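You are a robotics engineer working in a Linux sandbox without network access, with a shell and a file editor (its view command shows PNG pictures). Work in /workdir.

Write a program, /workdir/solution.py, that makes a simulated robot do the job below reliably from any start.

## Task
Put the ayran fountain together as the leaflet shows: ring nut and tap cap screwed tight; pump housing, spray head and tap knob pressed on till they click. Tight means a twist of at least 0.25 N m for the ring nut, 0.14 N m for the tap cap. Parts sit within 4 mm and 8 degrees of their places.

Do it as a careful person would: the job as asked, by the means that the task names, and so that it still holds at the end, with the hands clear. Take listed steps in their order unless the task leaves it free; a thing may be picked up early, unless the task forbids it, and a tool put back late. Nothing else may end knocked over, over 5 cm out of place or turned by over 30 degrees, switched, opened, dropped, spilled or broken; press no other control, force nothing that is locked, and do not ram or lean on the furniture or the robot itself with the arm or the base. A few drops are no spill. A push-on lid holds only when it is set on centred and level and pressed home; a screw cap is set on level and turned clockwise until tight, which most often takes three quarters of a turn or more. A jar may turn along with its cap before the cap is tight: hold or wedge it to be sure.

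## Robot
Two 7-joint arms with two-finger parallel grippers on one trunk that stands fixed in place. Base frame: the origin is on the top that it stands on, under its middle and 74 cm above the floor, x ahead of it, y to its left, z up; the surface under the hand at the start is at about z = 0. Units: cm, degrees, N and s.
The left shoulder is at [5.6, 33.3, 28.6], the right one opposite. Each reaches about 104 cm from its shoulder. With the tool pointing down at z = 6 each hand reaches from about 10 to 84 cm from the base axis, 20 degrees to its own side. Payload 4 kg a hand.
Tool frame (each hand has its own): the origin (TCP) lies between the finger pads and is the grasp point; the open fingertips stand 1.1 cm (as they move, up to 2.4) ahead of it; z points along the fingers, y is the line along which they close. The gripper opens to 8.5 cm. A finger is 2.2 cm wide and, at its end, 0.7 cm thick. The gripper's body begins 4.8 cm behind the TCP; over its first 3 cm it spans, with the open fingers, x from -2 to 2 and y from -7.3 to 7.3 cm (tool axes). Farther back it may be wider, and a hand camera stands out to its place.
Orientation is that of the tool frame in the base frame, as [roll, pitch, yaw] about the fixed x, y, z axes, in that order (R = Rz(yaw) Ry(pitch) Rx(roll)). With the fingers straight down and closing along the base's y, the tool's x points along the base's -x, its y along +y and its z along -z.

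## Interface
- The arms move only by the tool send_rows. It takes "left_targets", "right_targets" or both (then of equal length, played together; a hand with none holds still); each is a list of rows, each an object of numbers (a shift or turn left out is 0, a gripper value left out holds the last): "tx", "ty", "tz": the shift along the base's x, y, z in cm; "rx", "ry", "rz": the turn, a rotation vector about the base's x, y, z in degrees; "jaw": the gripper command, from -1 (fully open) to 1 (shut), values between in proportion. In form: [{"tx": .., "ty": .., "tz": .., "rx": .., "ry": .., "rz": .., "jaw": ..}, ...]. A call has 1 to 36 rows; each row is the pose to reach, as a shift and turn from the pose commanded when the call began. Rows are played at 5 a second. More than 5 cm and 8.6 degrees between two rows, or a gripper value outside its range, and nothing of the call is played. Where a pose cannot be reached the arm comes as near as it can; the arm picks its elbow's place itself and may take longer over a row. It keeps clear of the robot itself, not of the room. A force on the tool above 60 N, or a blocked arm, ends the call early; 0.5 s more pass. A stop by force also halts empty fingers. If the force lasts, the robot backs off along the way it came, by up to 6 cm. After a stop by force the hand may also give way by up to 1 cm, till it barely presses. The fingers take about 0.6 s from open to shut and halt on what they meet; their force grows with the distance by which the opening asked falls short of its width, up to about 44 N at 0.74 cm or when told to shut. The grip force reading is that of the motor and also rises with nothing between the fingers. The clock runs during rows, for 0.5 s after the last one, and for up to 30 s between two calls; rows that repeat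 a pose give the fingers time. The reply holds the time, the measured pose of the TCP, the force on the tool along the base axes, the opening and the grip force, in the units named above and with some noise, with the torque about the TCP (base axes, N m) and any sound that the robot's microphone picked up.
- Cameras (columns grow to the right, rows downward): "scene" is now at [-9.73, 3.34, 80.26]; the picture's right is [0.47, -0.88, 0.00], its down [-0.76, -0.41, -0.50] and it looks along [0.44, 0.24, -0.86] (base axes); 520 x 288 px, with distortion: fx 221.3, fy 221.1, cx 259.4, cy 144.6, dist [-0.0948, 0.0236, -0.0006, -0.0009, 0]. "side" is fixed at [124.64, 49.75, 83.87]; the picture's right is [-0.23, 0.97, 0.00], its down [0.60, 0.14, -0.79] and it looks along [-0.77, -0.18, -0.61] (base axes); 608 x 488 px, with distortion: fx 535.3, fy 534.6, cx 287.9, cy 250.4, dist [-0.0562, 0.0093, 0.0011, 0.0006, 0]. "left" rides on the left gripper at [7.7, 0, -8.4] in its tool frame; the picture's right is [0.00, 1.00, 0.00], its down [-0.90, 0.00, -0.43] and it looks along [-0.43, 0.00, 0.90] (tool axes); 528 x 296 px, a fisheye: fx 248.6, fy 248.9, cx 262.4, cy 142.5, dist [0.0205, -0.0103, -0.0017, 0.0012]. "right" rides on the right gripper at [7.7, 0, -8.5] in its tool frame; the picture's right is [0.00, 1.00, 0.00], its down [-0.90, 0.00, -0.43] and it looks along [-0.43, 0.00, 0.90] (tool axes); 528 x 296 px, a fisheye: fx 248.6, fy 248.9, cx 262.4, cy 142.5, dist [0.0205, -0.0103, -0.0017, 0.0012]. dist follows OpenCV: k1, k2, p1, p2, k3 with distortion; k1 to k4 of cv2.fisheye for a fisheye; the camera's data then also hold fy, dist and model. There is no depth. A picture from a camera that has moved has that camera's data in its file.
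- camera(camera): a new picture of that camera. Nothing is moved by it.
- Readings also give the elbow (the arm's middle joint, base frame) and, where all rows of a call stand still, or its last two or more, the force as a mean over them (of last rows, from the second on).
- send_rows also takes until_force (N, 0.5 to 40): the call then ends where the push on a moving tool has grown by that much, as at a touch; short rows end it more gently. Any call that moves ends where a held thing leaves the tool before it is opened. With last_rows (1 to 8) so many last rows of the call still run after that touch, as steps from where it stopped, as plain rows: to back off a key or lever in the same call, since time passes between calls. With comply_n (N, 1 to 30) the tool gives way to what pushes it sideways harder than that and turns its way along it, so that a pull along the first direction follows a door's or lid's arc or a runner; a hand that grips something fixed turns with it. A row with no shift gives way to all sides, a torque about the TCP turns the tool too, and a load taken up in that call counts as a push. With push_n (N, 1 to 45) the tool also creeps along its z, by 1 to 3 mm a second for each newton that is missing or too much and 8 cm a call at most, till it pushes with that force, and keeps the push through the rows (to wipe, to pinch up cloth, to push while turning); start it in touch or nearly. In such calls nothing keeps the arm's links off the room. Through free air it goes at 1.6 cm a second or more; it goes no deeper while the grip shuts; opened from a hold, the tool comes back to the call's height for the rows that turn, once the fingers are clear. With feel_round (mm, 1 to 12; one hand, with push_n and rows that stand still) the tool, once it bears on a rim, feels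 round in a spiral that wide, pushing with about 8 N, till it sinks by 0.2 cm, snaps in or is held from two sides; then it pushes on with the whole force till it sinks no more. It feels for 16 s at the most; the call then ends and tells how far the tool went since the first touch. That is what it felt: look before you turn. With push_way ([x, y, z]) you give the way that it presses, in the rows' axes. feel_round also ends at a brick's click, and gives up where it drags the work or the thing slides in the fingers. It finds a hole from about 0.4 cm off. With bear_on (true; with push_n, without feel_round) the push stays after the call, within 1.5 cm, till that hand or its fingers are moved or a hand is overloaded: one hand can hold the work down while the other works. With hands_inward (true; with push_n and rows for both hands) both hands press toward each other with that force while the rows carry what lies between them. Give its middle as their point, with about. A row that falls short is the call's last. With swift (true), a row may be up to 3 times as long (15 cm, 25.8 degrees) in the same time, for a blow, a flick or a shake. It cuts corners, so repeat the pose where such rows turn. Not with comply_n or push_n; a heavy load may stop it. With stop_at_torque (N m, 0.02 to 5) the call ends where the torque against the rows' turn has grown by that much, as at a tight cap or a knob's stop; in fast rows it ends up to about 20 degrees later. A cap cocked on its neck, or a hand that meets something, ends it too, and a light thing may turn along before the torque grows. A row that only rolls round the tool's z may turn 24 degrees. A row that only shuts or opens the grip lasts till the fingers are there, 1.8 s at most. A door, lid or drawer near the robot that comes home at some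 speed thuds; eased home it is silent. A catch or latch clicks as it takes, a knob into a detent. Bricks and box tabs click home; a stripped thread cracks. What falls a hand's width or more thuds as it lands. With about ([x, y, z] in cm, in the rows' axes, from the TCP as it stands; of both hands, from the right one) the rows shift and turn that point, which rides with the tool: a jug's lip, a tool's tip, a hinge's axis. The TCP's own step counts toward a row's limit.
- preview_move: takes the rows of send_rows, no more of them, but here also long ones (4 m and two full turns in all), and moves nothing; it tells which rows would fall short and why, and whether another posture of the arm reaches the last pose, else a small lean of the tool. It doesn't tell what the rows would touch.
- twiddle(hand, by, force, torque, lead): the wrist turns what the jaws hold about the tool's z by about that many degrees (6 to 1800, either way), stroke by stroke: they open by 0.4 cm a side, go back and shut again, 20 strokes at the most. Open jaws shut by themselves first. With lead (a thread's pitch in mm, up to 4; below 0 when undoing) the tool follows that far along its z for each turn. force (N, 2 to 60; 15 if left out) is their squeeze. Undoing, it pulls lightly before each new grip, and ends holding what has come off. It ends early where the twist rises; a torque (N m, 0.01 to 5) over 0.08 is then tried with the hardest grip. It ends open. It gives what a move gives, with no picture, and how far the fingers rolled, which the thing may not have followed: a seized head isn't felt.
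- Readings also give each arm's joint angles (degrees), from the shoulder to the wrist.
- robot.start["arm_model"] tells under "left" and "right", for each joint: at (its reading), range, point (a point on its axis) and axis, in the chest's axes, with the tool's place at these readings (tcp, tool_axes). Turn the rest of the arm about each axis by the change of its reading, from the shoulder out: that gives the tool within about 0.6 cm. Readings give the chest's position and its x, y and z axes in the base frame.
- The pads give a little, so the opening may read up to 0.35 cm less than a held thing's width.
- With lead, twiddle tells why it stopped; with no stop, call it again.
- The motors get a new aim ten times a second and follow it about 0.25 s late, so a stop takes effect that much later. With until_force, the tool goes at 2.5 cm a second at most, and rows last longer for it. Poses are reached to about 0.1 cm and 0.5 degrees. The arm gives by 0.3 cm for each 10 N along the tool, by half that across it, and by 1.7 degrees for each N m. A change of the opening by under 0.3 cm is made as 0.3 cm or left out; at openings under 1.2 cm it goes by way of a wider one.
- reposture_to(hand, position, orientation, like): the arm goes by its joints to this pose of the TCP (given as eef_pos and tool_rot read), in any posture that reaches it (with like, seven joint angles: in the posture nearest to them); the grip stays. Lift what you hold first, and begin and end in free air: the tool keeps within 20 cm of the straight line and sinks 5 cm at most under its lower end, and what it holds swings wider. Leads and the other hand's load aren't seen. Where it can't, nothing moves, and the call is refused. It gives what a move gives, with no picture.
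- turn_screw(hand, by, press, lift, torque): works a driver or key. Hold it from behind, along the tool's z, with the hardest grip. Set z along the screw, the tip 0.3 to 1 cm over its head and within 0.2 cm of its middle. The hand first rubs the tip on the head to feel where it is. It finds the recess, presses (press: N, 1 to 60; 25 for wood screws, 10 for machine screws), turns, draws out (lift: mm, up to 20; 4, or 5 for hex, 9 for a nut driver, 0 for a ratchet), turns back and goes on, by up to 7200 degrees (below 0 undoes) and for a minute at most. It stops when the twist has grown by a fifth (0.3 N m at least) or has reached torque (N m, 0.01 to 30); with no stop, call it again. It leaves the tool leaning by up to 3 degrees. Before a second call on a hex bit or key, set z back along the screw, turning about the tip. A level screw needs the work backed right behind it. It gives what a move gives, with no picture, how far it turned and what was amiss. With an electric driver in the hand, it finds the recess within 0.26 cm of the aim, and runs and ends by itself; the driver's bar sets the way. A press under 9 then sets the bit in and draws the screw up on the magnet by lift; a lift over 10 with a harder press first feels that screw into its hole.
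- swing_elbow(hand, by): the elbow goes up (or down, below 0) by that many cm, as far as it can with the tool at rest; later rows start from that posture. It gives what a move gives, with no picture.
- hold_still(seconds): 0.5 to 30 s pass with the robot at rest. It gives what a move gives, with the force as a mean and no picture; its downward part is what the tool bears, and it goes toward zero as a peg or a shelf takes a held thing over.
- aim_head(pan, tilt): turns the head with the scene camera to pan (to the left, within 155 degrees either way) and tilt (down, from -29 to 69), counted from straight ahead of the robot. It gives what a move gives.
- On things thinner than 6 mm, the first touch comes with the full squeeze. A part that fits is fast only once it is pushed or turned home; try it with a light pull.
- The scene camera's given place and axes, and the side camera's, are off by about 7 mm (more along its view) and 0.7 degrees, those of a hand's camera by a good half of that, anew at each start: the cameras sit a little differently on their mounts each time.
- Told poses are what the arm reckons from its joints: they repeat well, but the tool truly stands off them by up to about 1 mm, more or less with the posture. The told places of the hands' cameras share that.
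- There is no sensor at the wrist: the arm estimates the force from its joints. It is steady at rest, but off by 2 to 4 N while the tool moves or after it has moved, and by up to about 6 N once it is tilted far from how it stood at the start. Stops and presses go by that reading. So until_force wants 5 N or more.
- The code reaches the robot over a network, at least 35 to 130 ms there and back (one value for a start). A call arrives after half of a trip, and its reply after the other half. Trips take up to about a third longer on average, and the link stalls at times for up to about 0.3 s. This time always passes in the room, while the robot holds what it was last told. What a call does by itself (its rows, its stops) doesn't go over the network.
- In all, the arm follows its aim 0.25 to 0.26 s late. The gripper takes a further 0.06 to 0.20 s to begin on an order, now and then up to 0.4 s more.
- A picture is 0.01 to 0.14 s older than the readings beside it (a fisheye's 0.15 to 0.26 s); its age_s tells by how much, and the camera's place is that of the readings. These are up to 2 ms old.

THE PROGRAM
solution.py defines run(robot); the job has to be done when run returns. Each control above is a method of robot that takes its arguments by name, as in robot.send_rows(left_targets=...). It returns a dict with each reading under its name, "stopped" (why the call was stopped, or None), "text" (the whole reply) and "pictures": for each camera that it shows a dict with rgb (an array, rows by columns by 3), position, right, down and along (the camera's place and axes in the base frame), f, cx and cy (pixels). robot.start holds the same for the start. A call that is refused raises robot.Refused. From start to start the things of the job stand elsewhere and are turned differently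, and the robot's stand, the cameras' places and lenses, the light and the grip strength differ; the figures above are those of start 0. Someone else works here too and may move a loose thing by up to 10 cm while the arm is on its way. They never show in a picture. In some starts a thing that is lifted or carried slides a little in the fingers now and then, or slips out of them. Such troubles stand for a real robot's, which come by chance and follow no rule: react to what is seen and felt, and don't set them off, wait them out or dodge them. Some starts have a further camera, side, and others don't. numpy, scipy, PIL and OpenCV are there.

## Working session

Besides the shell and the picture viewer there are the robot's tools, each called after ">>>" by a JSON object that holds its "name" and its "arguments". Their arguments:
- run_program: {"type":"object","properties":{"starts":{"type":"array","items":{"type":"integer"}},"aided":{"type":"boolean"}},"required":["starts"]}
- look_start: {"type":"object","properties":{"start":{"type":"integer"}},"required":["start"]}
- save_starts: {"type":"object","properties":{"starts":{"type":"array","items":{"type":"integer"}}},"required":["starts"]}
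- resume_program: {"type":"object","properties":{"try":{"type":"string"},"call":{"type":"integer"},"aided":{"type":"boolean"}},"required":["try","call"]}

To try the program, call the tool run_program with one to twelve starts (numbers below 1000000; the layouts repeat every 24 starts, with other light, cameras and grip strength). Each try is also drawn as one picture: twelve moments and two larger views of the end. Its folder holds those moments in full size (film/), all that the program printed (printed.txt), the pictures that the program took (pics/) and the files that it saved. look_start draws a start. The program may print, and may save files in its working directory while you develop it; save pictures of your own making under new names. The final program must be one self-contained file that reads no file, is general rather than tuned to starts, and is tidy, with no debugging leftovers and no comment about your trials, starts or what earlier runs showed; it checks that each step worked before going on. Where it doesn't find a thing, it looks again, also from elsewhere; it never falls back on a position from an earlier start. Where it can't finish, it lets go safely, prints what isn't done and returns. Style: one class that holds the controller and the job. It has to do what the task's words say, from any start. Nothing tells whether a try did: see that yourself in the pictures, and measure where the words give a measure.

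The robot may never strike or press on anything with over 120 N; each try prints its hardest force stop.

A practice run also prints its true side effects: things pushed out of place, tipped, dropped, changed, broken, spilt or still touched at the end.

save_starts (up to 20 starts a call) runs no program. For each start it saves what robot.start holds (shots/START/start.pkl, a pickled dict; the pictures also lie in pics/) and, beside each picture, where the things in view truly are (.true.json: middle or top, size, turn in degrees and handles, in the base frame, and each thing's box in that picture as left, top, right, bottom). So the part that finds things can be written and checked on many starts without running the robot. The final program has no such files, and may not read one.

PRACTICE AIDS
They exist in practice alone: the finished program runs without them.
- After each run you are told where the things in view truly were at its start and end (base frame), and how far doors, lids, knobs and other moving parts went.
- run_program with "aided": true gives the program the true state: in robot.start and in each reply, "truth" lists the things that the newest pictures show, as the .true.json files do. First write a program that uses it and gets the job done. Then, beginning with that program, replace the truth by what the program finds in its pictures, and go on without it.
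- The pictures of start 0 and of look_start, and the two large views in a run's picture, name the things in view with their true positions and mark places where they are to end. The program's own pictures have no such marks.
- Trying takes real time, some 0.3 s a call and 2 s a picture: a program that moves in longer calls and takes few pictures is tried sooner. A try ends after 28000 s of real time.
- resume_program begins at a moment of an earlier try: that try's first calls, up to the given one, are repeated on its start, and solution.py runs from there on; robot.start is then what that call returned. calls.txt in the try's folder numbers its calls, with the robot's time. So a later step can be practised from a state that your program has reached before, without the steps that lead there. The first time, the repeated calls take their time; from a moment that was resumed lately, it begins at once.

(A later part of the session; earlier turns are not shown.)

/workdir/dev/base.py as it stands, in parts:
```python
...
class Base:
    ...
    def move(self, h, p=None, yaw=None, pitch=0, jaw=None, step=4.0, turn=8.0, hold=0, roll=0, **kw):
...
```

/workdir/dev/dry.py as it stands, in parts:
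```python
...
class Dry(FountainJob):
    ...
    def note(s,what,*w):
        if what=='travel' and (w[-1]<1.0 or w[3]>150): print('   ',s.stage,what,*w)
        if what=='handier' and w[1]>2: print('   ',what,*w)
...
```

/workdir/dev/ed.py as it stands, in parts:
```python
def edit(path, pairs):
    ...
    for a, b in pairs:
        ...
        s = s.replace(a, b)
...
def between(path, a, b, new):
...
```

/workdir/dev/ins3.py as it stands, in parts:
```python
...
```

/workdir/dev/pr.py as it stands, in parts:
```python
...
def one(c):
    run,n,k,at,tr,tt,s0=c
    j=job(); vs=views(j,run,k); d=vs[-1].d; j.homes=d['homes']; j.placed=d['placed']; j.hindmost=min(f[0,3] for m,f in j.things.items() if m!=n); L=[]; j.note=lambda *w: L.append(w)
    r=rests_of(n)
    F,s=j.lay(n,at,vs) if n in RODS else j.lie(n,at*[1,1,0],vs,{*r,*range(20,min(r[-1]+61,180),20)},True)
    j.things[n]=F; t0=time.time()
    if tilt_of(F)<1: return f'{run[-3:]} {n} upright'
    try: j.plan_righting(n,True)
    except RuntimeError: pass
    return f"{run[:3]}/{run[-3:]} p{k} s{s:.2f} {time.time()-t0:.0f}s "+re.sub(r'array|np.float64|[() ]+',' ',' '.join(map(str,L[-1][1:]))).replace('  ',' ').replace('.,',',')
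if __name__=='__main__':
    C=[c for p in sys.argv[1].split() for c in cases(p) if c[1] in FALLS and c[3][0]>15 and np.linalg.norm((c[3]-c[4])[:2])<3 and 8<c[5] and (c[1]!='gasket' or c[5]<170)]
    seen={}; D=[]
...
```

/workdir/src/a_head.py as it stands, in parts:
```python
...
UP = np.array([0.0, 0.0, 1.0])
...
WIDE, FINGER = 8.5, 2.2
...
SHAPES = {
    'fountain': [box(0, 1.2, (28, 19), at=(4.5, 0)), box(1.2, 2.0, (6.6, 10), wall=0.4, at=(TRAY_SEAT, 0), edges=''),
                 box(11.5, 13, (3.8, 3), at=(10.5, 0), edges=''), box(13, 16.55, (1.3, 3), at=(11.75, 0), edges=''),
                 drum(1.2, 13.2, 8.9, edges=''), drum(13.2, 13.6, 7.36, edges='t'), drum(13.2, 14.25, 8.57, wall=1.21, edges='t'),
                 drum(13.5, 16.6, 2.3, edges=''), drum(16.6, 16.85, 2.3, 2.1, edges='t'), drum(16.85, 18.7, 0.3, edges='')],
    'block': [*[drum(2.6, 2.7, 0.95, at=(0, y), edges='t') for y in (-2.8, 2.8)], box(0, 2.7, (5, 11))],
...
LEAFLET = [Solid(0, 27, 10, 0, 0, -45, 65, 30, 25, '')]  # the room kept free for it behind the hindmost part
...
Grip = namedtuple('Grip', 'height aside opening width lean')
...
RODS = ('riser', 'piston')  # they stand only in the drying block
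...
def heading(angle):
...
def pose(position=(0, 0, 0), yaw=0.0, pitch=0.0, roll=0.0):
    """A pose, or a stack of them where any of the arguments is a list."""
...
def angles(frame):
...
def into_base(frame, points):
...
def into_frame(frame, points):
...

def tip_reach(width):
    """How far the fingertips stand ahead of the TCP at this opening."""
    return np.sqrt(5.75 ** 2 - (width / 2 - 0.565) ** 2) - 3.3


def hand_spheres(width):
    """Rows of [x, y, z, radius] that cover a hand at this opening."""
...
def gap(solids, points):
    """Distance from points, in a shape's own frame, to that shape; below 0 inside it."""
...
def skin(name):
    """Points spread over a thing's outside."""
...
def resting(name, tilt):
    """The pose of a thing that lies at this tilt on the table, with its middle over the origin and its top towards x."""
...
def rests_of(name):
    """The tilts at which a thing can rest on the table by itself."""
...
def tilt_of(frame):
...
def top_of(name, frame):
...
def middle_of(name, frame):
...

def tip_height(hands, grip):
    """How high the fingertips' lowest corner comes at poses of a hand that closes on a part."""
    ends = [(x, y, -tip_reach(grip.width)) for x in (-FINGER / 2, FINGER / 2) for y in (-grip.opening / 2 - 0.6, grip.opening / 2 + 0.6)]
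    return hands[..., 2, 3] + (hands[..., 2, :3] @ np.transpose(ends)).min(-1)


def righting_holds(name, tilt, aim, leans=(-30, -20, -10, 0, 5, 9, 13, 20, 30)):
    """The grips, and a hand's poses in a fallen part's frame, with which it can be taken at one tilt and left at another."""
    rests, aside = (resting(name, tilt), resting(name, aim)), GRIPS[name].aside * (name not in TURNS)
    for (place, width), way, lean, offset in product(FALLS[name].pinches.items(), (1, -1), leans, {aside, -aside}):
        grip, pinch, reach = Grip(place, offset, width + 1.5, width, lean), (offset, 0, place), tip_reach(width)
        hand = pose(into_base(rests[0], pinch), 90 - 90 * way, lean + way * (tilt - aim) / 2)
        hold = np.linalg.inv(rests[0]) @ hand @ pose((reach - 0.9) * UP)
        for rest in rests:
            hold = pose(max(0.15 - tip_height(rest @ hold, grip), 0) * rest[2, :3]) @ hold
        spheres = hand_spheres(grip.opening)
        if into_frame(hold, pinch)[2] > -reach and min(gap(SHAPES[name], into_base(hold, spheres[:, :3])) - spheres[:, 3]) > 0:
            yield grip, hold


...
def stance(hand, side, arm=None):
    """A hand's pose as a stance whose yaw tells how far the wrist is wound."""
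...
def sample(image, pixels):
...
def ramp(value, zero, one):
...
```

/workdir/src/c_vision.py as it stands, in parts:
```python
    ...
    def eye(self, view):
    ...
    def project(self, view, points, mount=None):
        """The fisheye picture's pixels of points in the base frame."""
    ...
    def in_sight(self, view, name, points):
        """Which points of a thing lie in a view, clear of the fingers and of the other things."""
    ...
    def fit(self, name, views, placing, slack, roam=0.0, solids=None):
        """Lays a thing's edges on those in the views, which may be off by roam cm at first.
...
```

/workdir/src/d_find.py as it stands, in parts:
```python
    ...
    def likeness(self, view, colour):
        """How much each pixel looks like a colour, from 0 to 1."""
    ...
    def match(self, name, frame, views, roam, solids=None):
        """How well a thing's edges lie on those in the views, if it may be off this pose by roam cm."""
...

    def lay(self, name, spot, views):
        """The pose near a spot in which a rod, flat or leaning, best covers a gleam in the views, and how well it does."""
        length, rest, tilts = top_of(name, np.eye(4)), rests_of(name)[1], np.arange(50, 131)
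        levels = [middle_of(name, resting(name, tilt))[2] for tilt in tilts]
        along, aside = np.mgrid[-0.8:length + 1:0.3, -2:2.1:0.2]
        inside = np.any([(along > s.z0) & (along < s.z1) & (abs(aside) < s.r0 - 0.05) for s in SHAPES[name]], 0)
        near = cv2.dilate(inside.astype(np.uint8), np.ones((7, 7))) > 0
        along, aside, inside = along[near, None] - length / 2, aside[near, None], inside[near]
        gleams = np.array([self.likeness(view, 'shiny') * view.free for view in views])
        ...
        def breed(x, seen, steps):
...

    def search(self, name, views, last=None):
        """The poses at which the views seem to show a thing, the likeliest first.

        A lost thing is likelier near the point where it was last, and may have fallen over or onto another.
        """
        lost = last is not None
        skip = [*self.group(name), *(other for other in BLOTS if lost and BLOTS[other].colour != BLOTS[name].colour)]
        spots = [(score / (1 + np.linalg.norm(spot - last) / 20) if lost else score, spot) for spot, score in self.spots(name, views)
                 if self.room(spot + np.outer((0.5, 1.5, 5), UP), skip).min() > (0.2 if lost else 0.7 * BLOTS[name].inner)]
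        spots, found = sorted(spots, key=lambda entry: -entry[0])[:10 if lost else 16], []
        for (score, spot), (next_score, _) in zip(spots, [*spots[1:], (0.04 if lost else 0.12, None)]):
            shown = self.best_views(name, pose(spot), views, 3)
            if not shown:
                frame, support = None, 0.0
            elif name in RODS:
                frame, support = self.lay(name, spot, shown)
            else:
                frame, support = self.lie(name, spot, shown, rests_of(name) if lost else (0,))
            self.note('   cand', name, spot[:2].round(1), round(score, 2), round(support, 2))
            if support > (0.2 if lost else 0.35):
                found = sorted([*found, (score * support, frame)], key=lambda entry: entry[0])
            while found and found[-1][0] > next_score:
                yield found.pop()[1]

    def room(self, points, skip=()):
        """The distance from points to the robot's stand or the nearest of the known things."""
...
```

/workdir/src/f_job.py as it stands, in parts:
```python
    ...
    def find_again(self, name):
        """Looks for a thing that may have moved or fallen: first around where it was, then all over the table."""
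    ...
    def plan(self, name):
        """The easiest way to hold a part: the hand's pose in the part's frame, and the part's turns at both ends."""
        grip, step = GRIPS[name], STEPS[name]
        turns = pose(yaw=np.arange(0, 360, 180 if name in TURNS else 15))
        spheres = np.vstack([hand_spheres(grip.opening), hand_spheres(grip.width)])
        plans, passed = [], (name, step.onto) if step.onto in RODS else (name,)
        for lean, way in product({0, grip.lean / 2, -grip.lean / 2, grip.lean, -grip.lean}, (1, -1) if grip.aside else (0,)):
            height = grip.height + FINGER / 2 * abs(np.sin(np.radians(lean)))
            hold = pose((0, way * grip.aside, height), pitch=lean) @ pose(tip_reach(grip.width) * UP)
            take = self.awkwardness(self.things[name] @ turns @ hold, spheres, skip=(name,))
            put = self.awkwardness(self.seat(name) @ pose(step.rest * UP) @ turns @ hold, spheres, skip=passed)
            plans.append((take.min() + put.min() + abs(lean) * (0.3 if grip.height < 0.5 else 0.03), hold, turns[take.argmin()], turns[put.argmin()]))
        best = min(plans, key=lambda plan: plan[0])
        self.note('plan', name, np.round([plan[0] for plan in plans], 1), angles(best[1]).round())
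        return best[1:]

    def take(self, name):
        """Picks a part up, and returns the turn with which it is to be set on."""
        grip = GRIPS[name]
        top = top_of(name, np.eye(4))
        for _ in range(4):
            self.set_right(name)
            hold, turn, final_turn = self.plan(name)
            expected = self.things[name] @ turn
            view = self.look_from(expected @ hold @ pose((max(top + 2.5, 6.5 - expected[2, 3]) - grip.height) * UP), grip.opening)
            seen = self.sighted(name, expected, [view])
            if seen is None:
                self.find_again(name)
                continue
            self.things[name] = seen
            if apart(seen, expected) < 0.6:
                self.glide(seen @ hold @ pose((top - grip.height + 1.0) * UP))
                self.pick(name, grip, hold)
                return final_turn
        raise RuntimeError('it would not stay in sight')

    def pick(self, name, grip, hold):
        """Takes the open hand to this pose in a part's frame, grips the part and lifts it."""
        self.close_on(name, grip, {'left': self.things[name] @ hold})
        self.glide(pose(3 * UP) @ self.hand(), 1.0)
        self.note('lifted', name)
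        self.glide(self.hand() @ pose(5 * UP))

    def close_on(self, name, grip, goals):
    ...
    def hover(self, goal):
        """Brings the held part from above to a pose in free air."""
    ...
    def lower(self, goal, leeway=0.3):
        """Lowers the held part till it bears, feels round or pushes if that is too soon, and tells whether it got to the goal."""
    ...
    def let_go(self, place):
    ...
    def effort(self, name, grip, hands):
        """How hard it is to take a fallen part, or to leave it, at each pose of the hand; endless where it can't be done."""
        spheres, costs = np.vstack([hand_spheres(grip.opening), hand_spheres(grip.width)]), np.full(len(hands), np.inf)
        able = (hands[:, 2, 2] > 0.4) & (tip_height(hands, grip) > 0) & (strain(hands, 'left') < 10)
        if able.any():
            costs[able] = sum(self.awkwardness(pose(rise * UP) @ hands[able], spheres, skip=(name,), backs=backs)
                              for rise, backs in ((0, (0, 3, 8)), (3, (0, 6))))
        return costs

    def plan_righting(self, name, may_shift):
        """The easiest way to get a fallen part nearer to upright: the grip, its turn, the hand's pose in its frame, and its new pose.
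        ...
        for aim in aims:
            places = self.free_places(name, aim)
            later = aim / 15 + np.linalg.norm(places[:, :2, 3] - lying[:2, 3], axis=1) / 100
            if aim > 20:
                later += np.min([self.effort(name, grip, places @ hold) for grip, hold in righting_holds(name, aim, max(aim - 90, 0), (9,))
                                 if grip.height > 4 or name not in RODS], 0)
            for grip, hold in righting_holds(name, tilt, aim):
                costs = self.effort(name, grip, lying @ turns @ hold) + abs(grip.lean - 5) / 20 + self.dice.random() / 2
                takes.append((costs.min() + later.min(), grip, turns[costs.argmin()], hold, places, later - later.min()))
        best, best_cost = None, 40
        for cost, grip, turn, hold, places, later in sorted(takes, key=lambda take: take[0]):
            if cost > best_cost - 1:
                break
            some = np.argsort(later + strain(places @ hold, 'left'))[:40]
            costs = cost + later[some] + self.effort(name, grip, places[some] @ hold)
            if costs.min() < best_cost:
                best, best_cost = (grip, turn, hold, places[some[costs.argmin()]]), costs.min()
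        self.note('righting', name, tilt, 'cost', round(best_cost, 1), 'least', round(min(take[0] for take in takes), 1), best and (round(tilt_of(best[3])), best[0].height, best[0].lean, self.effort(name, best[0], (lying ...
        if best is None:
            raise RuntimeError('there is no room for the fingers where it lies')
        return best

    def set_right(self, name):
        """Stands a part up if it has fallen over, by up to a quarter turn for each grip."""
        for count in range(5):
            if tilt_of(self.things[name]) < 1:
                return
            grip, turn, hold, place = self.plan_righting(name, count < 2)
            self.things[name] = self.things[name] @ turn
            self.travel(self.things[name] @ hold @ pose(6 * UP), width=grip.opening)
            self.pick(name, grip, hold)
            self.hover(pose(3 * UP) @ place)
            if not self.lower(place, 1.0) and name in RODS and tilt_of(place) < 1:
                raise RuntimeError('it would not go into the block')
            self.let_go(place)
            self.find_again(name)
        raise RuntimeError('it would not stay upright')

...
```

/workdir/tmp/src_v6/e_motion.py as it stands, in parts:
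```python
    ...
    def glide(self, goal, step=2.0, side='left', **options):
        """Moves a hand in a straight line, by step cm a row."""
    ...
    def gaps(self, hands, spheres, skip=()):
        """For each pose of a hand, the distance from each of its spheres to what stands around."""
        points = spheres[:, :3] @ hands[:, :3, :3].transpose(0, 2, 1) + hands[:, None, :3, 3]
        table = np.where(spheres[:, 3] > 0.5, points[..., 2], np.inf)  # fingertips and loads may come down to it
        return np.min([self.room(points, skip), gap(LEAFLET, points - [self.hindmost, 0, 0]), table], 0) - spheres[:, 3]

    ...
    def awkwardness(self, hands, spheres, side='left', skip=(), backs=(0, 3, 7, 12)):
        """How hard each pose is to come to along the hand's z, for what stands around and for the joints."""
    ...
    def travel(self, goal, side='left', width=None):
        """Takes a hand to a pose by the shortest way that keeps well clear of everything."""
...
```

View /workdir/tmp/m.png

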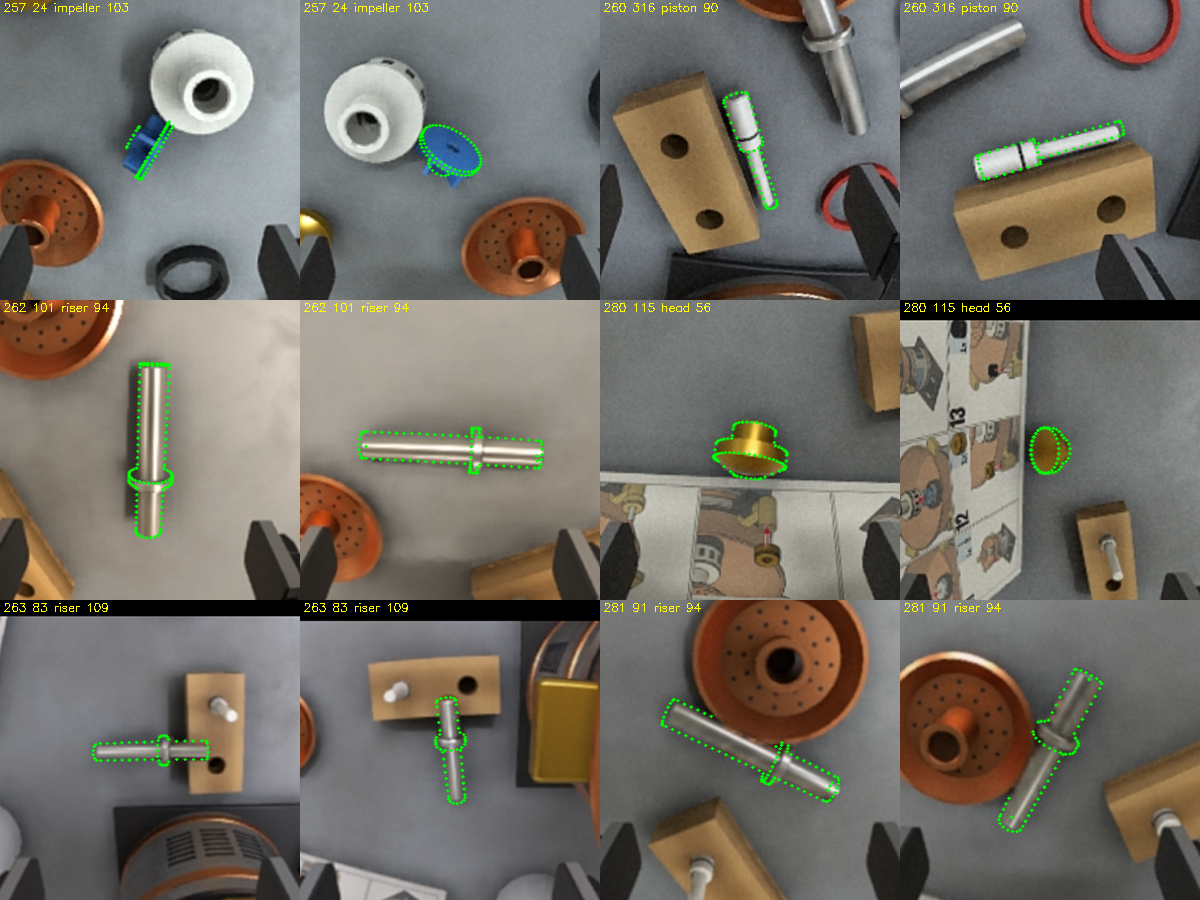

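```bash
cd /workdir/dev; cat dry.py; python - <<'E'
from ed import *
edit('f_job.py',[("""                takes.append((costs.min() + later.min(), grip, turns[costs.argmin()], hold, places, later - later.min()))
        best, best_cost = None, 40
""","""                if costs.min() < 12:
                    takes.append((costs.min() + later.min(), grip, turns[costs.argmin()], hold, places, later - later.min()))
        best, best_cost = None, 50
"""),
("round(min(take[0] for take in takes), 1), best and","len(takes) and round(min(take[0] for take in takes), 1), best and"),
("""        if best is None:
            raise RuntimeError('there is no room for the fingers where it lies')
        return best
""","""        return best

    def nudge(self, name):
        \"\"\"Pushes a part out of a spot that is too tight for the fingers, with their shut tips.\"\"\"
        frame, spheres, count = self.things[name], hand_spheres(0), 20000
        body = into_base(frame, skin(name))
        shifts = 5 * heading(self.dice.uniform(0, 360, count))
        tips = self.dice.choice(body, count) - shifts / 5 + self.dice.normal(0, 0.7, (count, 3))
        hands = pose(tips, self.dice.uniform(0, 360, count), *self.dice.normal(0, 18, (2, count))) @ pose(tip_reach(0) * UP)

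        def own_gap(hands):
            return (gap(SHAPES[name], into_frame(frame, spread_over(hands, spheres[:, :3]))) - spheres[:, 3]).min(1)
        able = (tip_height(hands, Grip(0, 0, 0, 0, 0)) > 0.25) & (own_gap(pose(shifts / 3) @ hands) < -0.55)
        able &= np.min([own_gap(hands @ pose(back * UP)) for back in (0, 1, 2, 4)], 0) > 0.15
        hands, shifts = hands[able], shifts[able]
        costs = sum(self.awkwardness(pose(share * shifts) @ hands, spheres, skip=(name,), backs=(0, 2, 6)) for share in (0, 0.5, 1))
        for share, softness in ((0.25, 0.3), (0.5, 0.5), (0.75, 1.5)):
            places = body + share * shifts[:, None]
            rooms = np.minimum(self.room(places, (name,)), gap(LEAFLET, places - [self.hindmost, 0, 0]))
            costs += 20 * np.exp(-rooms.min(1) / softness)
        self.note('nudge', name, able.sum(), costs.min().round(1), stance(hands[costs.argmin()], 'left').round(1), shifts[costs.argmin()].round(1))
        if costs.min(initial=np.inf) > 80:
            raise RuntimeError('there is no room for the fingers where it lies')
        hand, shift = hands[costs.argmin()], pose(shifts[costs.argmin()])
        self.travel(hand @ pose(6 * UP), width=0)
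        if not self.glide(hand, 0.5, touch=8):
            self.glide(shift @ hand, 0.4, touch=10)
        self.glide(self.hand() @ pose(6 * UP), 1.0, touch=15)
"""),
("""            grip, turn, hold, place = self.plan_righting(name, count < 2)
            self.things[name] = self.things[name] @ turn
            self.travel(self.things[name] @ hold @ pose(6 * UP), width=grip.opening)
            self.pick(name, grip, hold)
            self.hover(pose(3 * UP) @ place)
            if not self.lower(place, 1.0) and name in RODS and tilt_of(place) < 1:
                raise RuntimeError('it would not go into the block')
            self.let_go(place)
            self.find_again(name)
""","""            plan = self.plan_righting(name, count < 3)
            if plan:
                self.move(name, *plan)
            else:
                self.nudge(name)
            self.find_again(name)
"""),
("""    def set_right(self, name):""","""    def move(self, name, grip, turn, hold, place):
        \"\"\"Takes a fallen part and leaves it in a new pose.\"\"\"
        self.things[name] = self.things[name] @ turn
        self.travel(self.things[name] @ hold @ pose(6 * UP), width=grip.opening)
        self.pick(name, grip, hold)
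        self.hover(pose(3 * UP) @ place)
        if not self.lower(place, 1.0) and name in RODS and tilt_of(place) < 1:
            raise RuntimeError('it would not go into the block')
        self.let_go(place)

    def set_right(self, name):"""),
("for count in range(5):\n            if tilt_of","for count in range(6):\n            if tilt_of")])
edit('a_head.py',[("def tip_reach(width):",'''def spread_over(frames, points):
    """Points of a frame, in the base frame, for each of a stack of its poses."""
    return points @ frames[:, :3, :3].transpose(0, 2, 1) + frames[:, None, :3, 3]


def tip_reach(width):''')])
edit('e_motion.py',[("points = spheres[:, :3] @ hands[:, :3, :3].transpose(0, 2, 1) + hands[:, None, :3, 3]","points = spread_over(hands, spheres[:, :3])")])
s=open('pr.py').read()
s=s.replace("""    try: j.plan_righting(n,True)
    except RuntimeError: pass
""","""    j.hindmost=min(j.hindmost,F[0,3]+2)
    j.travel=j.glide=lambda *a,**k: None; j.hand=lambda: np.eye(4)
    try:
        if not j.plan_righting(n,True) or len(sys.argv)>3: j.nudge(n)
    except RuntimeError: pass
""").replace("and 8<c[5] and","and 8<c[5] and (len(sys.argv)<3 or str(c[2]) in sys.argv[2].split()) and")
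open('pr.py','w').write(s)
E
time OMP_NUM_THREADS=1 python pr.py '03[3-6]*' '24 316 115 91 83 221 319' x
```

```text
from off import *
import json, warnings
class Kin:
    class Refused(Exception): pass
    def __init__(s, st):
        s.H={h:pose(st[h+'_eef_pos'],*st[h+'_tool_rot'][::-1])@pose(pitch=180) for h in SIDES}; s.w={'left':8.5,'right':8.5}; s.t=0; s.n=0; s.grip=0; s.start=s.r()
    def r(s,**k):
        o={'stopped':None,'clock':s.t}
        for h,H in s.H.items():
            o[h+'_eef_pos']=H[:3,3].tolist(); o[h+'_tool_rot']=angles(H@pose(pitch=180))[::-1].tolist(); o[h+'_width']=s.w[h]; o[h+'_joint angles']=joints(H,h).tolist()
        s.n+=1
        return {**o,**k}
    def send_rows(s,about=(0,0,0),**k):
        piv=s.H['right'][:3,3]+about
        for h in SIDES:
            rows=k.get(h+'_targets')
            if not rows: continue
            assert len(rows)<=36
            H0=s.H[h]; prev=H0
            for r in rows:
                H=H0.copy(); R=Rotation.from_rotvec([r.get(a,0) for a in('rx','ry','rz')],degrees=True).as_matrix(); H[:3,:3]=R@H0[:3,:3]
                p=piv if np.any(about) else H0[:3,3]
                H[:3,3]=p+R@(H0[:3,3]-p)+[r.get(a,0) for a in('tx','ty','tz')]
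                assert np.linalg.norm((H-prev)[:3,3])<5 and np.degrees(Rotation.from_matrix(H[:3,:3]@prev[:3,:3].T).magnitude())<8.6
                prev=H
                if 'jaw' in r: s.w[h]=(1-r['jaw'])*4.25 or s.grip
            s.H[h]=prev; s.t+=0.2*len(rows)+.5
        return s.r(heard='snap')
    def twiddle(s,**k): return s.r(stopped='torque asked for')
class Dry(FountainJob):
    def look(s): return None
    def fountain_stays(s,v): return True
    def line_up(s,v): pass
    def say(s,w): raise Exception(w)
    def note(s,what,*w):
        if what=='travel' and (w[-1]<1.0 or w[3]>150): print('   ',s.stage,what,*w)
        if what=='handier' and w[1]>2: print('   ',what,*w)
        if what=='plan' and (w[1].min()>dict(gasket=23,nut=4,cap=4,grid=4).get(w[0],3) or s.verbose): print('   ',what,*w)
    def sighted(s,name,frame,views,**k):
        if not len(views): print('   no views',name)
        return frame
    def learn_table_colour(s,v): s.nv=len(v)
    def calibrate(s,v): s.nc=len(v); return 1
    def settle(s,n,f,v): return f,float(abs(angles(f)[0]-angles(s.things[n])[0])<1)
    def best_views(s,*a): return []
    def find(s,names,views):
        for n in names:
            for m in ([n,'riser','piston'] if n=='block' else [n]): s.things[m]=true_pose(s.T,m)
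        return []
    def follow(s,frames,side='left',width=None,touch=None):
        st=strain(frames,side).max()
        if st>3: print('   ',s.stage,'strain',side,round(st,1),joints(frames[strain(frames,side).argmax()],side).round())
        return super().follow(frames,side,width,touch)
    def fit_part(s,name):
        s.stage=name; s.robot.grip=GRIPS[name].width; super().fit_part(name)
    def press(s,name): s.robot.grip=0; super().press(name)
for k in (map(int,sys.argv[1:]) if sys.argv[1:] else range(24)):
    T={}
    for f in glob.glob(f'/workdir/shots/{k}/pics/*.true.json'):
        for t in json.load(open(f))['things']: T[t['name']]=t
    rb=Kin(pickle.load(open(f'/workdir/shots/{k}/start.pkl','rb'))); j=Dry(rb); j.T=T; j.stage='survey'; j.limit=3; j.verbose=len(sys.argv)==2
    print('layout',k); t=time.time(); j.run(); print('  time',round(rb.t),'calls',rb.n,'cpu',round(time.time()-t),'views',j.nv,j.nc)
033/257 p24 s0.74 3s impeller 170 4.5 [ 35. 69.3 5. -165.6 -6.1 -5.5] [ 2. -4.6 0. ]
033/257 p221 s0.73 6s riser 43 16.0 [ 35.6 53.6 4.5 -251.8 -4.5 11.6] [-4.1 -2.8 0. ]
033/257 p319 s0.72 6s piston 396 6.8 [ 40.7 42.3 5.2 -113.9 -15.8 -10.9] [-3.3 3.8 0. ]
033/260 p316 s0.85 3s piston 117 102.1 [ 27. 41.3 2.8 -205.7 2.5 0.4] [3.3 3.8 0. ]
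034/262 p91 s0.74 5s riser 49 12.8 [ 35.4 44.3 5.5 -209.5 -16.5 -8.1] [1.8 4.7 0. ]
035/280 p115 s0.92 4s head 691 3.6 [ 20.7 60.8 5.5 -95.7 -8.8 -25.9] [ 4.7 -1.7 0. ]
036/263 p83 s0.68 4s riser 62 792.8 [ 25. 42.4 5.3 -235.4 -1.6 33.6] [4.8 1.4 0. ]
036/281 p91 s0.75 4s riser 28 20.4 [ 26.8 58.7 4.1 -22.4 -16.8 -3.1] [ 1.3 -4.8 0. ]
real	0m35.640s
user	0m59.686s
sys	0m1.996s
```

```bash
cd /workdir/dev; python - <<'E'
from ed import *
between('d_find.py',"    def lay(","    def search(",'''    def breed(self, cost, rows, spread, steps):
        """The least cost, and its row, that comes of varying the best of these rows by ever smaller steps."""
        for step in steps:
            costs = cost(rows)
            best = rows[np.argsort(costs)[:10]]
            rows = np.vstack([best, np.resize(best, (250, len(spread))) + self.dice.normal(0, step, (250, len(spread))) * spread])
        return costs.min(), rows[0]

    def lay(self, name, spot, views):
        """The pose near a spot in which a rod, flat or leaning, best covers a gleam in the views, and how well it does."""
        length, rest, tilts = top_of(name, np.eye(4)), rests_of(name)[1], np.arange(50, 131)
        levels = [middle_of(name, resting(name, tilt))[2] for tilt in tilts]
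        along, aside = np.mgrid[-0.8:length + 1:0.3, -2:2.1:0.2]
        inside = np.any([(along > s.z0) & (along < s.z1) & (abs(aside) < s.r0 - 0.05) for s in SHAPES[name]], 0)
        near = cv2.dilate(inside.astype(np.uint8), np.ones((7, 7))) > 0
        along, aside, inside = along[near, None] - length / 2, aside[near, None], inside[near]
        gleams = [self.likeness(view, 'shiny') * view.free for view in views]

        def cover(rows, view):  # rows of [x, y, yaw, tilt]
            middles = np.c_[rows[:, :2], np.interp(rows[:, 3], tilts, levels)][:, None]
            axes = pose(yaw=rows[:, 2], pitch=rows[:, 3])[:, None, :3, 2]
            across = np.cross(axes, self.eye(view) - middles)
            return middles + along * axes + aside * across / np.linalg.norm(across, axis=-1, keepdims=True)

        def misfit(rows):
            rows[:, 3] = np.where(abs(rows[:, 3] - rest) < 2, rest, np.clip(rows[:, 3], tilts[0], tilts[-1]))
            weights = seen * np.where(inside, 1 / ((seen * inside).sum() + 30), -1 / ((seen * ~inside).sum() + 30))
            return 0.02 * (rows[:, 3] != rest) - sum(sample(gleam, self.project(view, cover(rows, view))) @ weight
                                                     for view, gleam, weight in zip(views, gleams, weights))
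        seen, spread, fits = np.ones((len(views), len(inside))), (1, 1, 8, 10), []
        rows = self.dice.normal([*spot[:2], 0, rest], [1.5, 1.5, 360, 10], (2500, 4))
        x, y, yaw, tilt = rough = self.breed(misfit, rows, spread, (0.8, 0.6, 0.4, 0.3))[1]
        seen = np.array([self.in_sight(view, name, cover(rough[None], view)[0]) for view in views])
        for rows in ([rough, (x, y, yaw, rest)], [(x, y, yaw + 180, 180 - tilt), (x, y, yaw + 180, rest)]):
            cost, row = self.breed(misfit, np.array(rows), spread, (0.4, 0.3, 0.2, 0.15, 0.1, 0.06, 0.04))
            frame = pose((*row[:2], 0), row[2]) @ resting(name, round(row[3]))
            fits.append((self.match(name, frame, views, 0.5, SHAPES[name][:1]), cost, frame))
        self.note('      lie', [(round(tilt_of(fit[2])), round(angles(fit[2])[0]), round(float(-fit[1]), 3), round(float(fit[0]), 2)) for fit in fits])
        thick, cost, frame = max(fits, key=lambda fit: fit[0])  # its thick part tells its ends apart
        return frame, thick / 4 - cost

''')
between('f_job.py',"    def nudge(","    def move(",'''    def nudge(self, name):
        """Pushes a part out of a spot that is too tight for the fingers, with their shut tips."""
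        frame, spheres = self.things[name], hand_spheres(0)
        body = into_base(frame, skin(name))

        def stroke(rows):  # rows of [the fingertips' stance, the way that they push]
            return pose(rows[:, :3], *rows[:, 3:6].T) @ pose(tip_reach(0) * UP), 5 * heading(rows[:, 6])

        def own_gap(hands):
            return (gap(SHAPES[name], into_frame(frame, spread_over(hands, spheres[:, :3]))) - spheres[:, 3]).min(1)

        def cost(rows):
            hands, shifts = stroke(rows)
            faults = [0.25 - tip_height(hands, 0, 0), 0.6 + own_gap(pose(shifts / 3) @ hands),
                      *(0.15 - own_gap(hands @ pose(back * UP)) for back in (0, 1.5, 4))]
            costs = 200 * np.maximum(faults, 0).sum(0)
            for share, softness in ((0, 0.3), (0.5, 0.5), (1, 1.5)):
                rooms = self.room(body + (0.2 + 0.5 * share) * shifts[:, None], (name,)).min(1)
                costs += 20 * np.exp(-rooms / softness) + self.awkwardness(pose(share * shifts) @ hands, spheres, skip=(name,), backs=(0, 5))
            return costs
        ways = self.dice.uniform(0, 360, 1500)
        rows = np.c_[self.dice.choice(body, len(ways)) - 1.5 * heading(ways), self.dice.normal(0, (360, 15, 15), (len(ways), 3)), ways]
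        least, row = self.breed(cost, rows, (1, 1, 0.5, 30, 12, 12, 20), (1, 0.8, 0.6, 0.5, 0.4, 0.3, 0.2, 0.1, 0.1))
        self.note('nudge', name, least.round(1), row.round(1))
        if least > 80:
            raise RuntimeError('there is no room for the fingers where it lies')
        (hand,), (shift,) = stroke(row[None])
        self.travel(hand @ pose(6 * UP), width=0)
        if not self.glide(hand, 0.5, touch=8):
            self.glide(pose(shift) @ hand, 0.4, touch=10)
        self.glide(self.hand() @ pose(6 * UP), 1.0, touch=15)

''')
edit('f_job.py',[("(tip_height(hands, grip) > 0)","(tip_height(hands, grip.opening, grip.width) > 0)")])
edit('a_head.py',[("def tip_height(hands, grip):","def tip_height(hands, opening, width):"),
("at poses of a hand that closes on a part.","at poses of a hand that closes from an opening to a width."),
("[(x, y, -tip_reach(grip.width)) for x in (-FINGER / 2, FINGER / 2) for y in (-grip.opening / 2 - 0.6, grip.opening / 2 + 0.6)]","[(x, y, -tip_reach(width)) for x in (-FINGER / 2, FINGER / 2) for y in (-opening / 2 - 0.6, opening / 2 + 0.6)]"),
("tip_height(rest @ hold, grip)","tip_height(rest @ hold, grip.opening, width)")])
E
time OMP_NUM_THREADS=1 python pr.py '03[3-6]*' '24 316 115 91 83 221 319' x;  OMP_NUM_THREADS=1 python ins3.py '03[3-6]*' | sed 's/np.float[0-9]*//g; s/flip.*//' | tr '\n' '|'
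```

```text
033/257 p24 s0.74 7s impeller 4.0 [ 33.7 68.7 0.8 246.1 -8.9 7. 287.1]
033/257 p221 s0.73 10s riser 13.5 [ 34.6 55.9 1.3 545.8 -3.5 7.4 248.9]
033/257 p319 s0.72 9s piston 7.7 [ 38.7 42.3 3.4 -191.6 -33.4 16.6 119.2]
033/260 p316 s0.85 7s piston 10.4 [ 25.3 52. 0.4 -477.3 -7. -1.2 309.7]
034/262 p91 s0.74 9s riser 13.1 [ 34.1 43.8 3.2 -29.4 34.8 -36.8 63.3]
035/280 p115 s0.92 6s head 0.1 [ 23.7 59.7 2.5 -137.4 -28.4 -6.4 109.1]
036/263 p83 s0.68 9s riser 24.2 [ 27.1 39.8 2.2 571.5 -26.3 10.6 133.3]
036/281 p91 s0.75 9s riser 16.7 [ 27.6 58.7 1.9 -169.5 -26. -15.3 259.9]
033/255 p575 riser false got 94 s 0.13 e  2s |034/262 p163 riser false got 94 s 0.15 e  2s |033/257 p347 piston false got 90 s 0.32 e  1s |033/260 p220 riser false got 94 s 0.43 e  2s |033/260 p266 riser false got 94 s 0.44 e  2s |033/260 p325 piston false got 90 s 0.54 e  1s |033/260 p344 piston false got 90 s 0.54 e  1s |034/257 p216 riser false got 109 s 0.56 e  2s |034/262 p84 riser false got 108 s 0.70 e  2s |036/284 p81 riser TRUE 0 got 80 s 0.24 e [-1.3  1.4 -6.3] 2s |034/262 p108 riser TRUE 0 got 65 s 0.25 e [-3.8  4.  -2.9] 1s |034/262 p231 riser TRUE 86 got 94 s 0.22 e [-1.7  0.8 -0.2] 2s |036/263 p97 riser TRUE 107 got 108 s 0.60 e [-0.4  0.1  0.1] 2s |036/263 p105 riser TRUE 107 got 107 s 0.64 e [-0.3  0.1 -0. ] 2s |036/263 p90 riser TRUE 109 got 109 s 0.65 e [-0.4  0.   0.1] 2s |034/262 p101 riser TRUE 94 got 94 s 0.65 e [ 0.1 -0.   0. ] 2s |033/255 p546 riser TRUE 94 got 94 s 0.67 e [0. 0. 0.] 2s |036/263 p83 riser TRUE 109 got 108 s 0.68 e [-0.4 -0.  -0. ] 2s |033/255 p562 riser TRUE 94 got 94 s 0.69 e [0.  0.1 0. ] 2s |033/257 p319 piston TRUE 75 got 72 s 0.72 e [-0.2  0.2  0.2] 1s |036/281 p99 riser TRUE 94 got 94 s 0.72 e [-0.2 -0.1  0. ] 2s |033/257 p221 riser TRUE 80 got 78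 s 0.73 e [-0.2  0.   0.3] 2s |036/281 p116 riser TRUE 94 got 94 s 0.73 e [-0.2 -0.1  0. ] 2s |036/281 p148 riser TRUE 94 got 94 s 0.73 e [-0.2  0.   0. ] 2s |034/262 p91 riser TRUE 107 got 109 s 0.74 e [ 0.1 -0.   0.2] 2s |036/281 p91 riser TRUE 94 got 94 s 0.75 e [-0.2  0.   0. ] 2s |033/260 p316 piston TRUE 90 got 90 s 0.85 e [ 0.1 -0.1  0. ] 1s |
real	0m52.294s
user	1m31.976s
sys	0m1.471s
```

```bash
cd /workdir/dev; python - <<'E'
from ed import *
edit('d_find.py',[("return frame, thick / 4 - cost","return frame, ramp(thick, 0, 0.14) * ramp(cost, 0, -0.9)")])
edit('f_job.py',[("""        if least > 80:
            raise RuntimeError('there is no room for the fingers where it lies')
        (hand,)""","""        if least > 80:
            return False
        (hand,)"""),
("""        self.glide(self.hand() @ pose(6 * UP), 1.0, touch=15)

""","""        self.glide(self.hand() @ pose(6 * UP), 1.0, touch=15)
        return True

"""),
("too tight for the fingers, with their shut tips.","too tight for the fingers, with their shut tips, and tells whether it could."),
("""            else:
                self.nudge(name)
""","""            elif not self.nudge(name):
                raise RuntimeError('there is no room for the fingers where it lies')
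"""),
("""            hold, turn, final_turn = self.plan(name)
""","""            hold, turn, final_turn = self.plan(name)
            if self.awkwardness((self.things[name] @ turn @ hold)[None], hand_spheres(grip.opening), skip=(name,)) > 25 and self.nudge(name):
                self.find_again(name)
                continue
""")])
E
cat xs.sh; cd ..; dev/xr.sh "tray=2, grid=2, gasket=3, nut=2, impeller=3, housing=2, riser=3" 8; cd dev; timeout 500 python dry.py 3 7 2>&1 | tail
```

```text
for d in /workdir/runs/$1*; do echo "#### ${d##*_}"; grep -E 'DROP|RECOVERED|FAILED|SAY|righting|inspected|stopped:|Error| feel ' $d/log.txt | grep -v 'None | heard' | sed 's/array//; s/  */ /g; s/\[ /[/g; s/\. / /g; s/inspected/insp/; s/support /s/' | cut -c1-130 | python -c "
import sys,re
seen={}
for l in sys.stdin:
    k=re.sub(r'[-\d.]+',lambda m: '' if '.' in m.group(0) else m.group(0),re.sub(r'^\[\d+\]|p\d+','',l))[:60]
    seen[k]=seen.get(k,0)+1
    if seen[k]<=${2:-1} or 'DROP' in l or 'RECOV' in l: print(l,end='')
"; done
1485 solution.py
layout 3
    plan impeller [5.1 9.3 6.7 6.6 9.5] [0. 0. 0.]
    housing travel left [  29.9   27.8   23.9 -195.     0.     0. ] cost 39 gap 0.7
The fountain is put together.
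  time 557 calls 249 cpu 12 views 8 6
layout 7
    plan impeller [5.4 9.3 6.8 6.7 9.6] [0. 0. 0.]
    housing travel left [  23.1   27.4   23.9 -210.     0.     0. ] cost 39 gap 0.7
The fountain is put together.
  time 564 calls 252 cpu 12 views 8 6
```

>>> {"name": "run_program", "arguments": {"starts": [285,286,287,288], "aided": true}}

```text
start 285: the program ran to its end; ended at 2462 s after 940 calls; force stops 0; side effects: fountain grid on the floor; picture: runs/037_start285/film.png
truly, at the start (base frame, cm): ayran fountain middle [35.6, 27.2, 9.4], turned 100.0 degrees; drip tray middle [47.1, 47.1, 1.1], turned 89.0 degrees; drip grid middle [51.8, 58.4, 1.0], turned 90.0 degrees; basin gasket middle [38.6, 44.2, 0.4], turned 87.0 degrees; copper basin middle [32.0, -3.9, 3.0], turned 98.0 degrees; impeller middle [43.1, 66.5, 0.9], turned 96.0 degrees; riser tube middle [27.3, 47.2, 5.8], turned 76.0 degrees; froth dish middle [29.2, 63.1, 1.7], turned 89.0 degrees; tap piston middle [28.7, 52.7, 4.6], turned 76.0 degrees; ring nut middle [37.6, 53.0, 0.8], turned 91.0 degrees; pump housing middle [32.2, 73.3, 2.6], turned 87.0 degrees; spray head middle [24.3, 74.8, 1.4], turned 97.0 degrees; tap cap middle [45.2, 60.8, 0.8], turned 88.0 degrees; tap knob middle [43.5, 75.0, 1.2], turned 129.0 degrees; drying block middle [28.0, 49.9, 1.4], turned 76.0 degrees
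truly, at the end (base frame, cm): ayran fountain middle [35.6, 27.2, 9.4], turned 100.0 degrees; drip tray middle [45.7, 29.1, 2.3], turned 100.0 degrees; drip grid middle [-4.9, 80.3, -73.0], turned 77.0 degrees; basin gasket middle [38.6, 44.2, 0.4], turned 87.0 degrees; copper basin middle [32.0, -3.9, 3.0], turned 98.0 degrees; impeller middle [43.1, 66.5, 0.9], turned 96.0 degrees; riser tube middle [27.3, 47.2, 5.8], turned 76.0 degrees; froth dish middle [29.2, 63.1, 1.7], turned 89.0 degrees; tap piston middle [28.7, 52.7, 4.6], turned 76.0 degrees; ring nut middle [37.6, 53.0, 0.8], turned 91.0 degrees; pump housing middle [32.2, 73.3, 2.6], turned 87.0 degrees; spray head middle [24.3, 74.8, 1.4], turned 97.0 degrees; tap cap middle [45.2, 60.8, 0.8], turned 88.0 degrees; tap knob middle [43.5, 75.0, 1.2], turned 129.0 degrees; drying block middle [28.0, 49.9, 1.4], turned 76.0 degrees; leaflet middle [2.8, 63.2, 13.3], turned 97.0 degrees

start 286: the program ran to its end; ended at 1014 s after 549 calls; force stops 0; side effects: fountain gasket on the floor; picture: runs/037_start286/film.png
truly, at the start (base frame, cm): ayran fountain middle [31.4, 26.4, 9.4], turned 80.0 degrees; drip tray middle [47.7, 44.4, 1.1], turned 88.0 degrees; drip grid middle [49.1, 60.1, 1.0], turned 69.0 degrees; basin gasket middle [38.2, 44.6, 0.4], turned 99.0 degrees; copper basin middle [32.6, -5.6, 3.0], turned 69.0 degrees; impeller middle [39.2, 63.6, 0.9], turned 104.0 degrees; riser tube middle [29.5, 46.8, 5.8], turned 112.0 degrees; froth dish middle [24.8, 62.8, 1.7], turned 86.0 degrees; tap piston middle [27.4, 52.0, 4.6], turned 112.0 degrees; ring nut middle [39.3, 54.8, 0.8], turned 73.0 degrees; pump housing middle [38.7, 72.5, 2.6], turned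 84.0 degrees; spray head middle [24.6, 74.0, 1.4], turned 85.0 degrees; tap cap middle [45.9, 69.9, 0.8], turned 79.0 degrees; tap knob middle [40.3, 80.6, 1.2], turned 77.0 degrees; drying block middle [28.5, 49.4, 1.4], turned 112.0 degrees
truly, at the end (base frame, cm): ayran fountain middle [27.2, 20.3, 9.4], turned 82.0 degrees; drip tray middle [37.3, 18.7, 2.3], turned 81.0 degrees; drip grid middle [37.4, 18.7, 3.6], turned -98.0 degrees; basin gasket middle [154.2, 49.6, -71.1], turned 144.0 degrees; copper basin middle [32.6, -5.6, 3.0], turned 69.0 degrees; impeller middle [39.2, 63.6, 0.9], turned 104.0 degrees; riser tube middle [29.5, 46.8, 5.8], turned 112.0 degrees; froth dish middle [24.8, 62.8, 1.7], turned 86.0 degrees; tap piston middle [27.4, 52.0, 4.6], turned 112.0 degrees; ring nut middle [39.3, 54.8, 0.8], turned 73.0 degrees; pump housing middle [38.7, 72.5, 2.6], turned 84.0 degrees; spray head middle [24.6, 74.0, 1.4], turned 85.0 degrees; tap cap middle [45.9, 69.9, 0.8], turned 79.0 degrees; tap knob middle [40.3, 80.6, 1.2], turned 77.0 degrees

start 287: the program ran to its end; ended at 2709 s after 1272 calls; force stops 0; side effects: none; picture: runs/037_start287/film.png
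truly, at the start (base frame, cm): ayran fountain middle [35.7, 27.5, 9.4], turned 91.0 degrees; drip tray middle [48.8, 46.0, 1.1], turned 92.0 degrees; drip grid middle [50.4, 57.3, 1.0], turned 100.0 degrees; basin gasket middle [40.8, 43.3, 0.4], turned 97.0 degrees; copper basin middle [36.1, -2.2, 3.0], turned 80.0 degrees; impeller middle [41.2, 64.7, 0.9], turned 79.0 degrees; riser tube middle [31.4, 41.8, 5.8], turned 93.0 degrees; froth dish middle [27.8, 60.6, 1.7], turned 76.0 degrees; tap piston middle [31.1, 47.4, 4.6], turned 93.0 degrees; ring nut middle [40.7, 53.9, 0.8], turned 81.0 degrees; pump housing middle [39.4, 76.0, 2.6], turned 109.0 degrees; spray head middle [27.9, 77.4, 1.4], turned 71.0 degrees; tap cap middle [47.6, 69.3, 0.8], turned 56.0 degrees; tap knob middle [50.0, 75.9, 1.2], turned 112.0 degrees; drying block middle [31.3, 44.6, 1.4], turned 93.0 degrees; leaflet middle [5.1, 66.4, 13.3], turned 74.0 degrees
truly, at the end (base frame, cm): ayran fountain middle [35.7, 27.5, 9.4], turned 91.0 degrees; drip tray middle [46.0, 27.7, 2.3], turned 91.0 degrees; drip grid middle [46.0, 27.7, 3.6], turned 92.0 degrees; basin gasket middle [31.2, 27.4, 13.9], turned 45.0 degrees; copper basin middle [33.8, 27.5, 17.3], turned 91.0 degrees; impeller middle [31.2, 27.5, 17.8], turned 28.0 degrees; riser tube middle [37.4, 39.3, 1.2], turned -81.0 degrees; froth dish middle [27.8, 60.6, 1.7], turned 76.0 degrees; tap piston middle [31.1, 47.5, 4.6], turned 93.0 degrees; ring nut middle [31.2, 27.4, 15.5], turned 36.0 degrees; pump housing middle [31.2, 27.4, 18.9], turned 79.0 degrees; spray head middle [27.9, 77.4, 1.4], turned 71.0 degrees; tap cap middle [47.6, 69.3, 0.8], turned 56.0 degrees; tap knob middle [50.6, 76.0, 1.2], turned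 111.0 degrees; drying block middle [31.2, 44.8, 1.4], turned 93.0 degrees

start 288: the program ran to its end; ended at 2674 s after 1305 calls; force stops 0; side effects: none; picture: runs/037_start288/film.png
truly, at the start (base frame, cm): ayran fountain middle [29.7, 26.1, 9.4], turned 85.0 degrees; drip tray middle [50.3, 49.6, 1.1], turned 100.0 degrees; drip grid middle [49.5, 60.8, 1.0], turned 97.0 degrees; basin gasket middle [40.5, 44.0, 0.4], turned 79.0 degrees; copper basin middle [37.2, -4.9, 3.0], turned 80.0 degrees; impeller middle [33.7, 63.5, 0.9], turned 87.0 degrees; riser tube middle [22.2, 47.2, 5.8], turned 67.0 degrees; froth dish middle [23.6, 63.7, 1.7], turned 87.0 degrees; tap piston middle [24.5, 52.3, 4.6], turned 67.0 degrees; ring nut middle [36.3, 54.2, 0.8], turned 124.0 degrees; pump housing middle [40.6, 71.3, 2.6], turned 89.0 degrees; spray head middle [32.3, 70.8, 1.4], turned 92.0 degrees; tap cap middle [52.0, 71.5, 0.8], turned 64.0 degrees; tap knob middle [38.0, 78.5, 1.2], turned 82.0 degrees; drying block middle [23.3, 49.8, 1.4], turned 67.0 degrees
truly, at the end (base frame, cm): ayran fountain middle [28.3, 16.9, 9.4], turned 91.0 degrees; drip tray middle [38.6, 17.1, 2.3], turned 91.0 degrees; drip grid middle [38.7, 17.1, 3.6], turned 90.0 degrees; basin gasket middle [23.8, 16.8, 13.9], turned 55.0 degrees; copper basin middle [26.4, 16.8, 17.3], turned 91.0 degrees; impeller middle [23.8, 16.9, 17.8], turned 55.0 degrees; riser tube middle [8.6, 52.3, 1.2], turned 18.0 degrees; froth dish middle [23.8, 64.0, 1.7], turned 82.0 degrees; tap piston middle [24.5, 52.3, 4.6], turned 66.0 degrees; ring nut middle [23.8, 16.8, 15.5], turned 46.0 degrees; pump housing middle [23.8, 16.8, 18.9], turned -42.0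 degrees; spray head middle [32.1, 71.1, 1.4], turned 92.0 degrees; tap cap middle [52.0, 71.5, 0.8], turned 64.0 degrees; tap knob middle [38.0, 78.5, 1.2], turned 82.0 degrees; leaflet middle [-0.3, 61.8, 13.3], turned 72.0 degrees; drying block middle [23.4, 49.7, 1.4], turned 66.0 degrees
```

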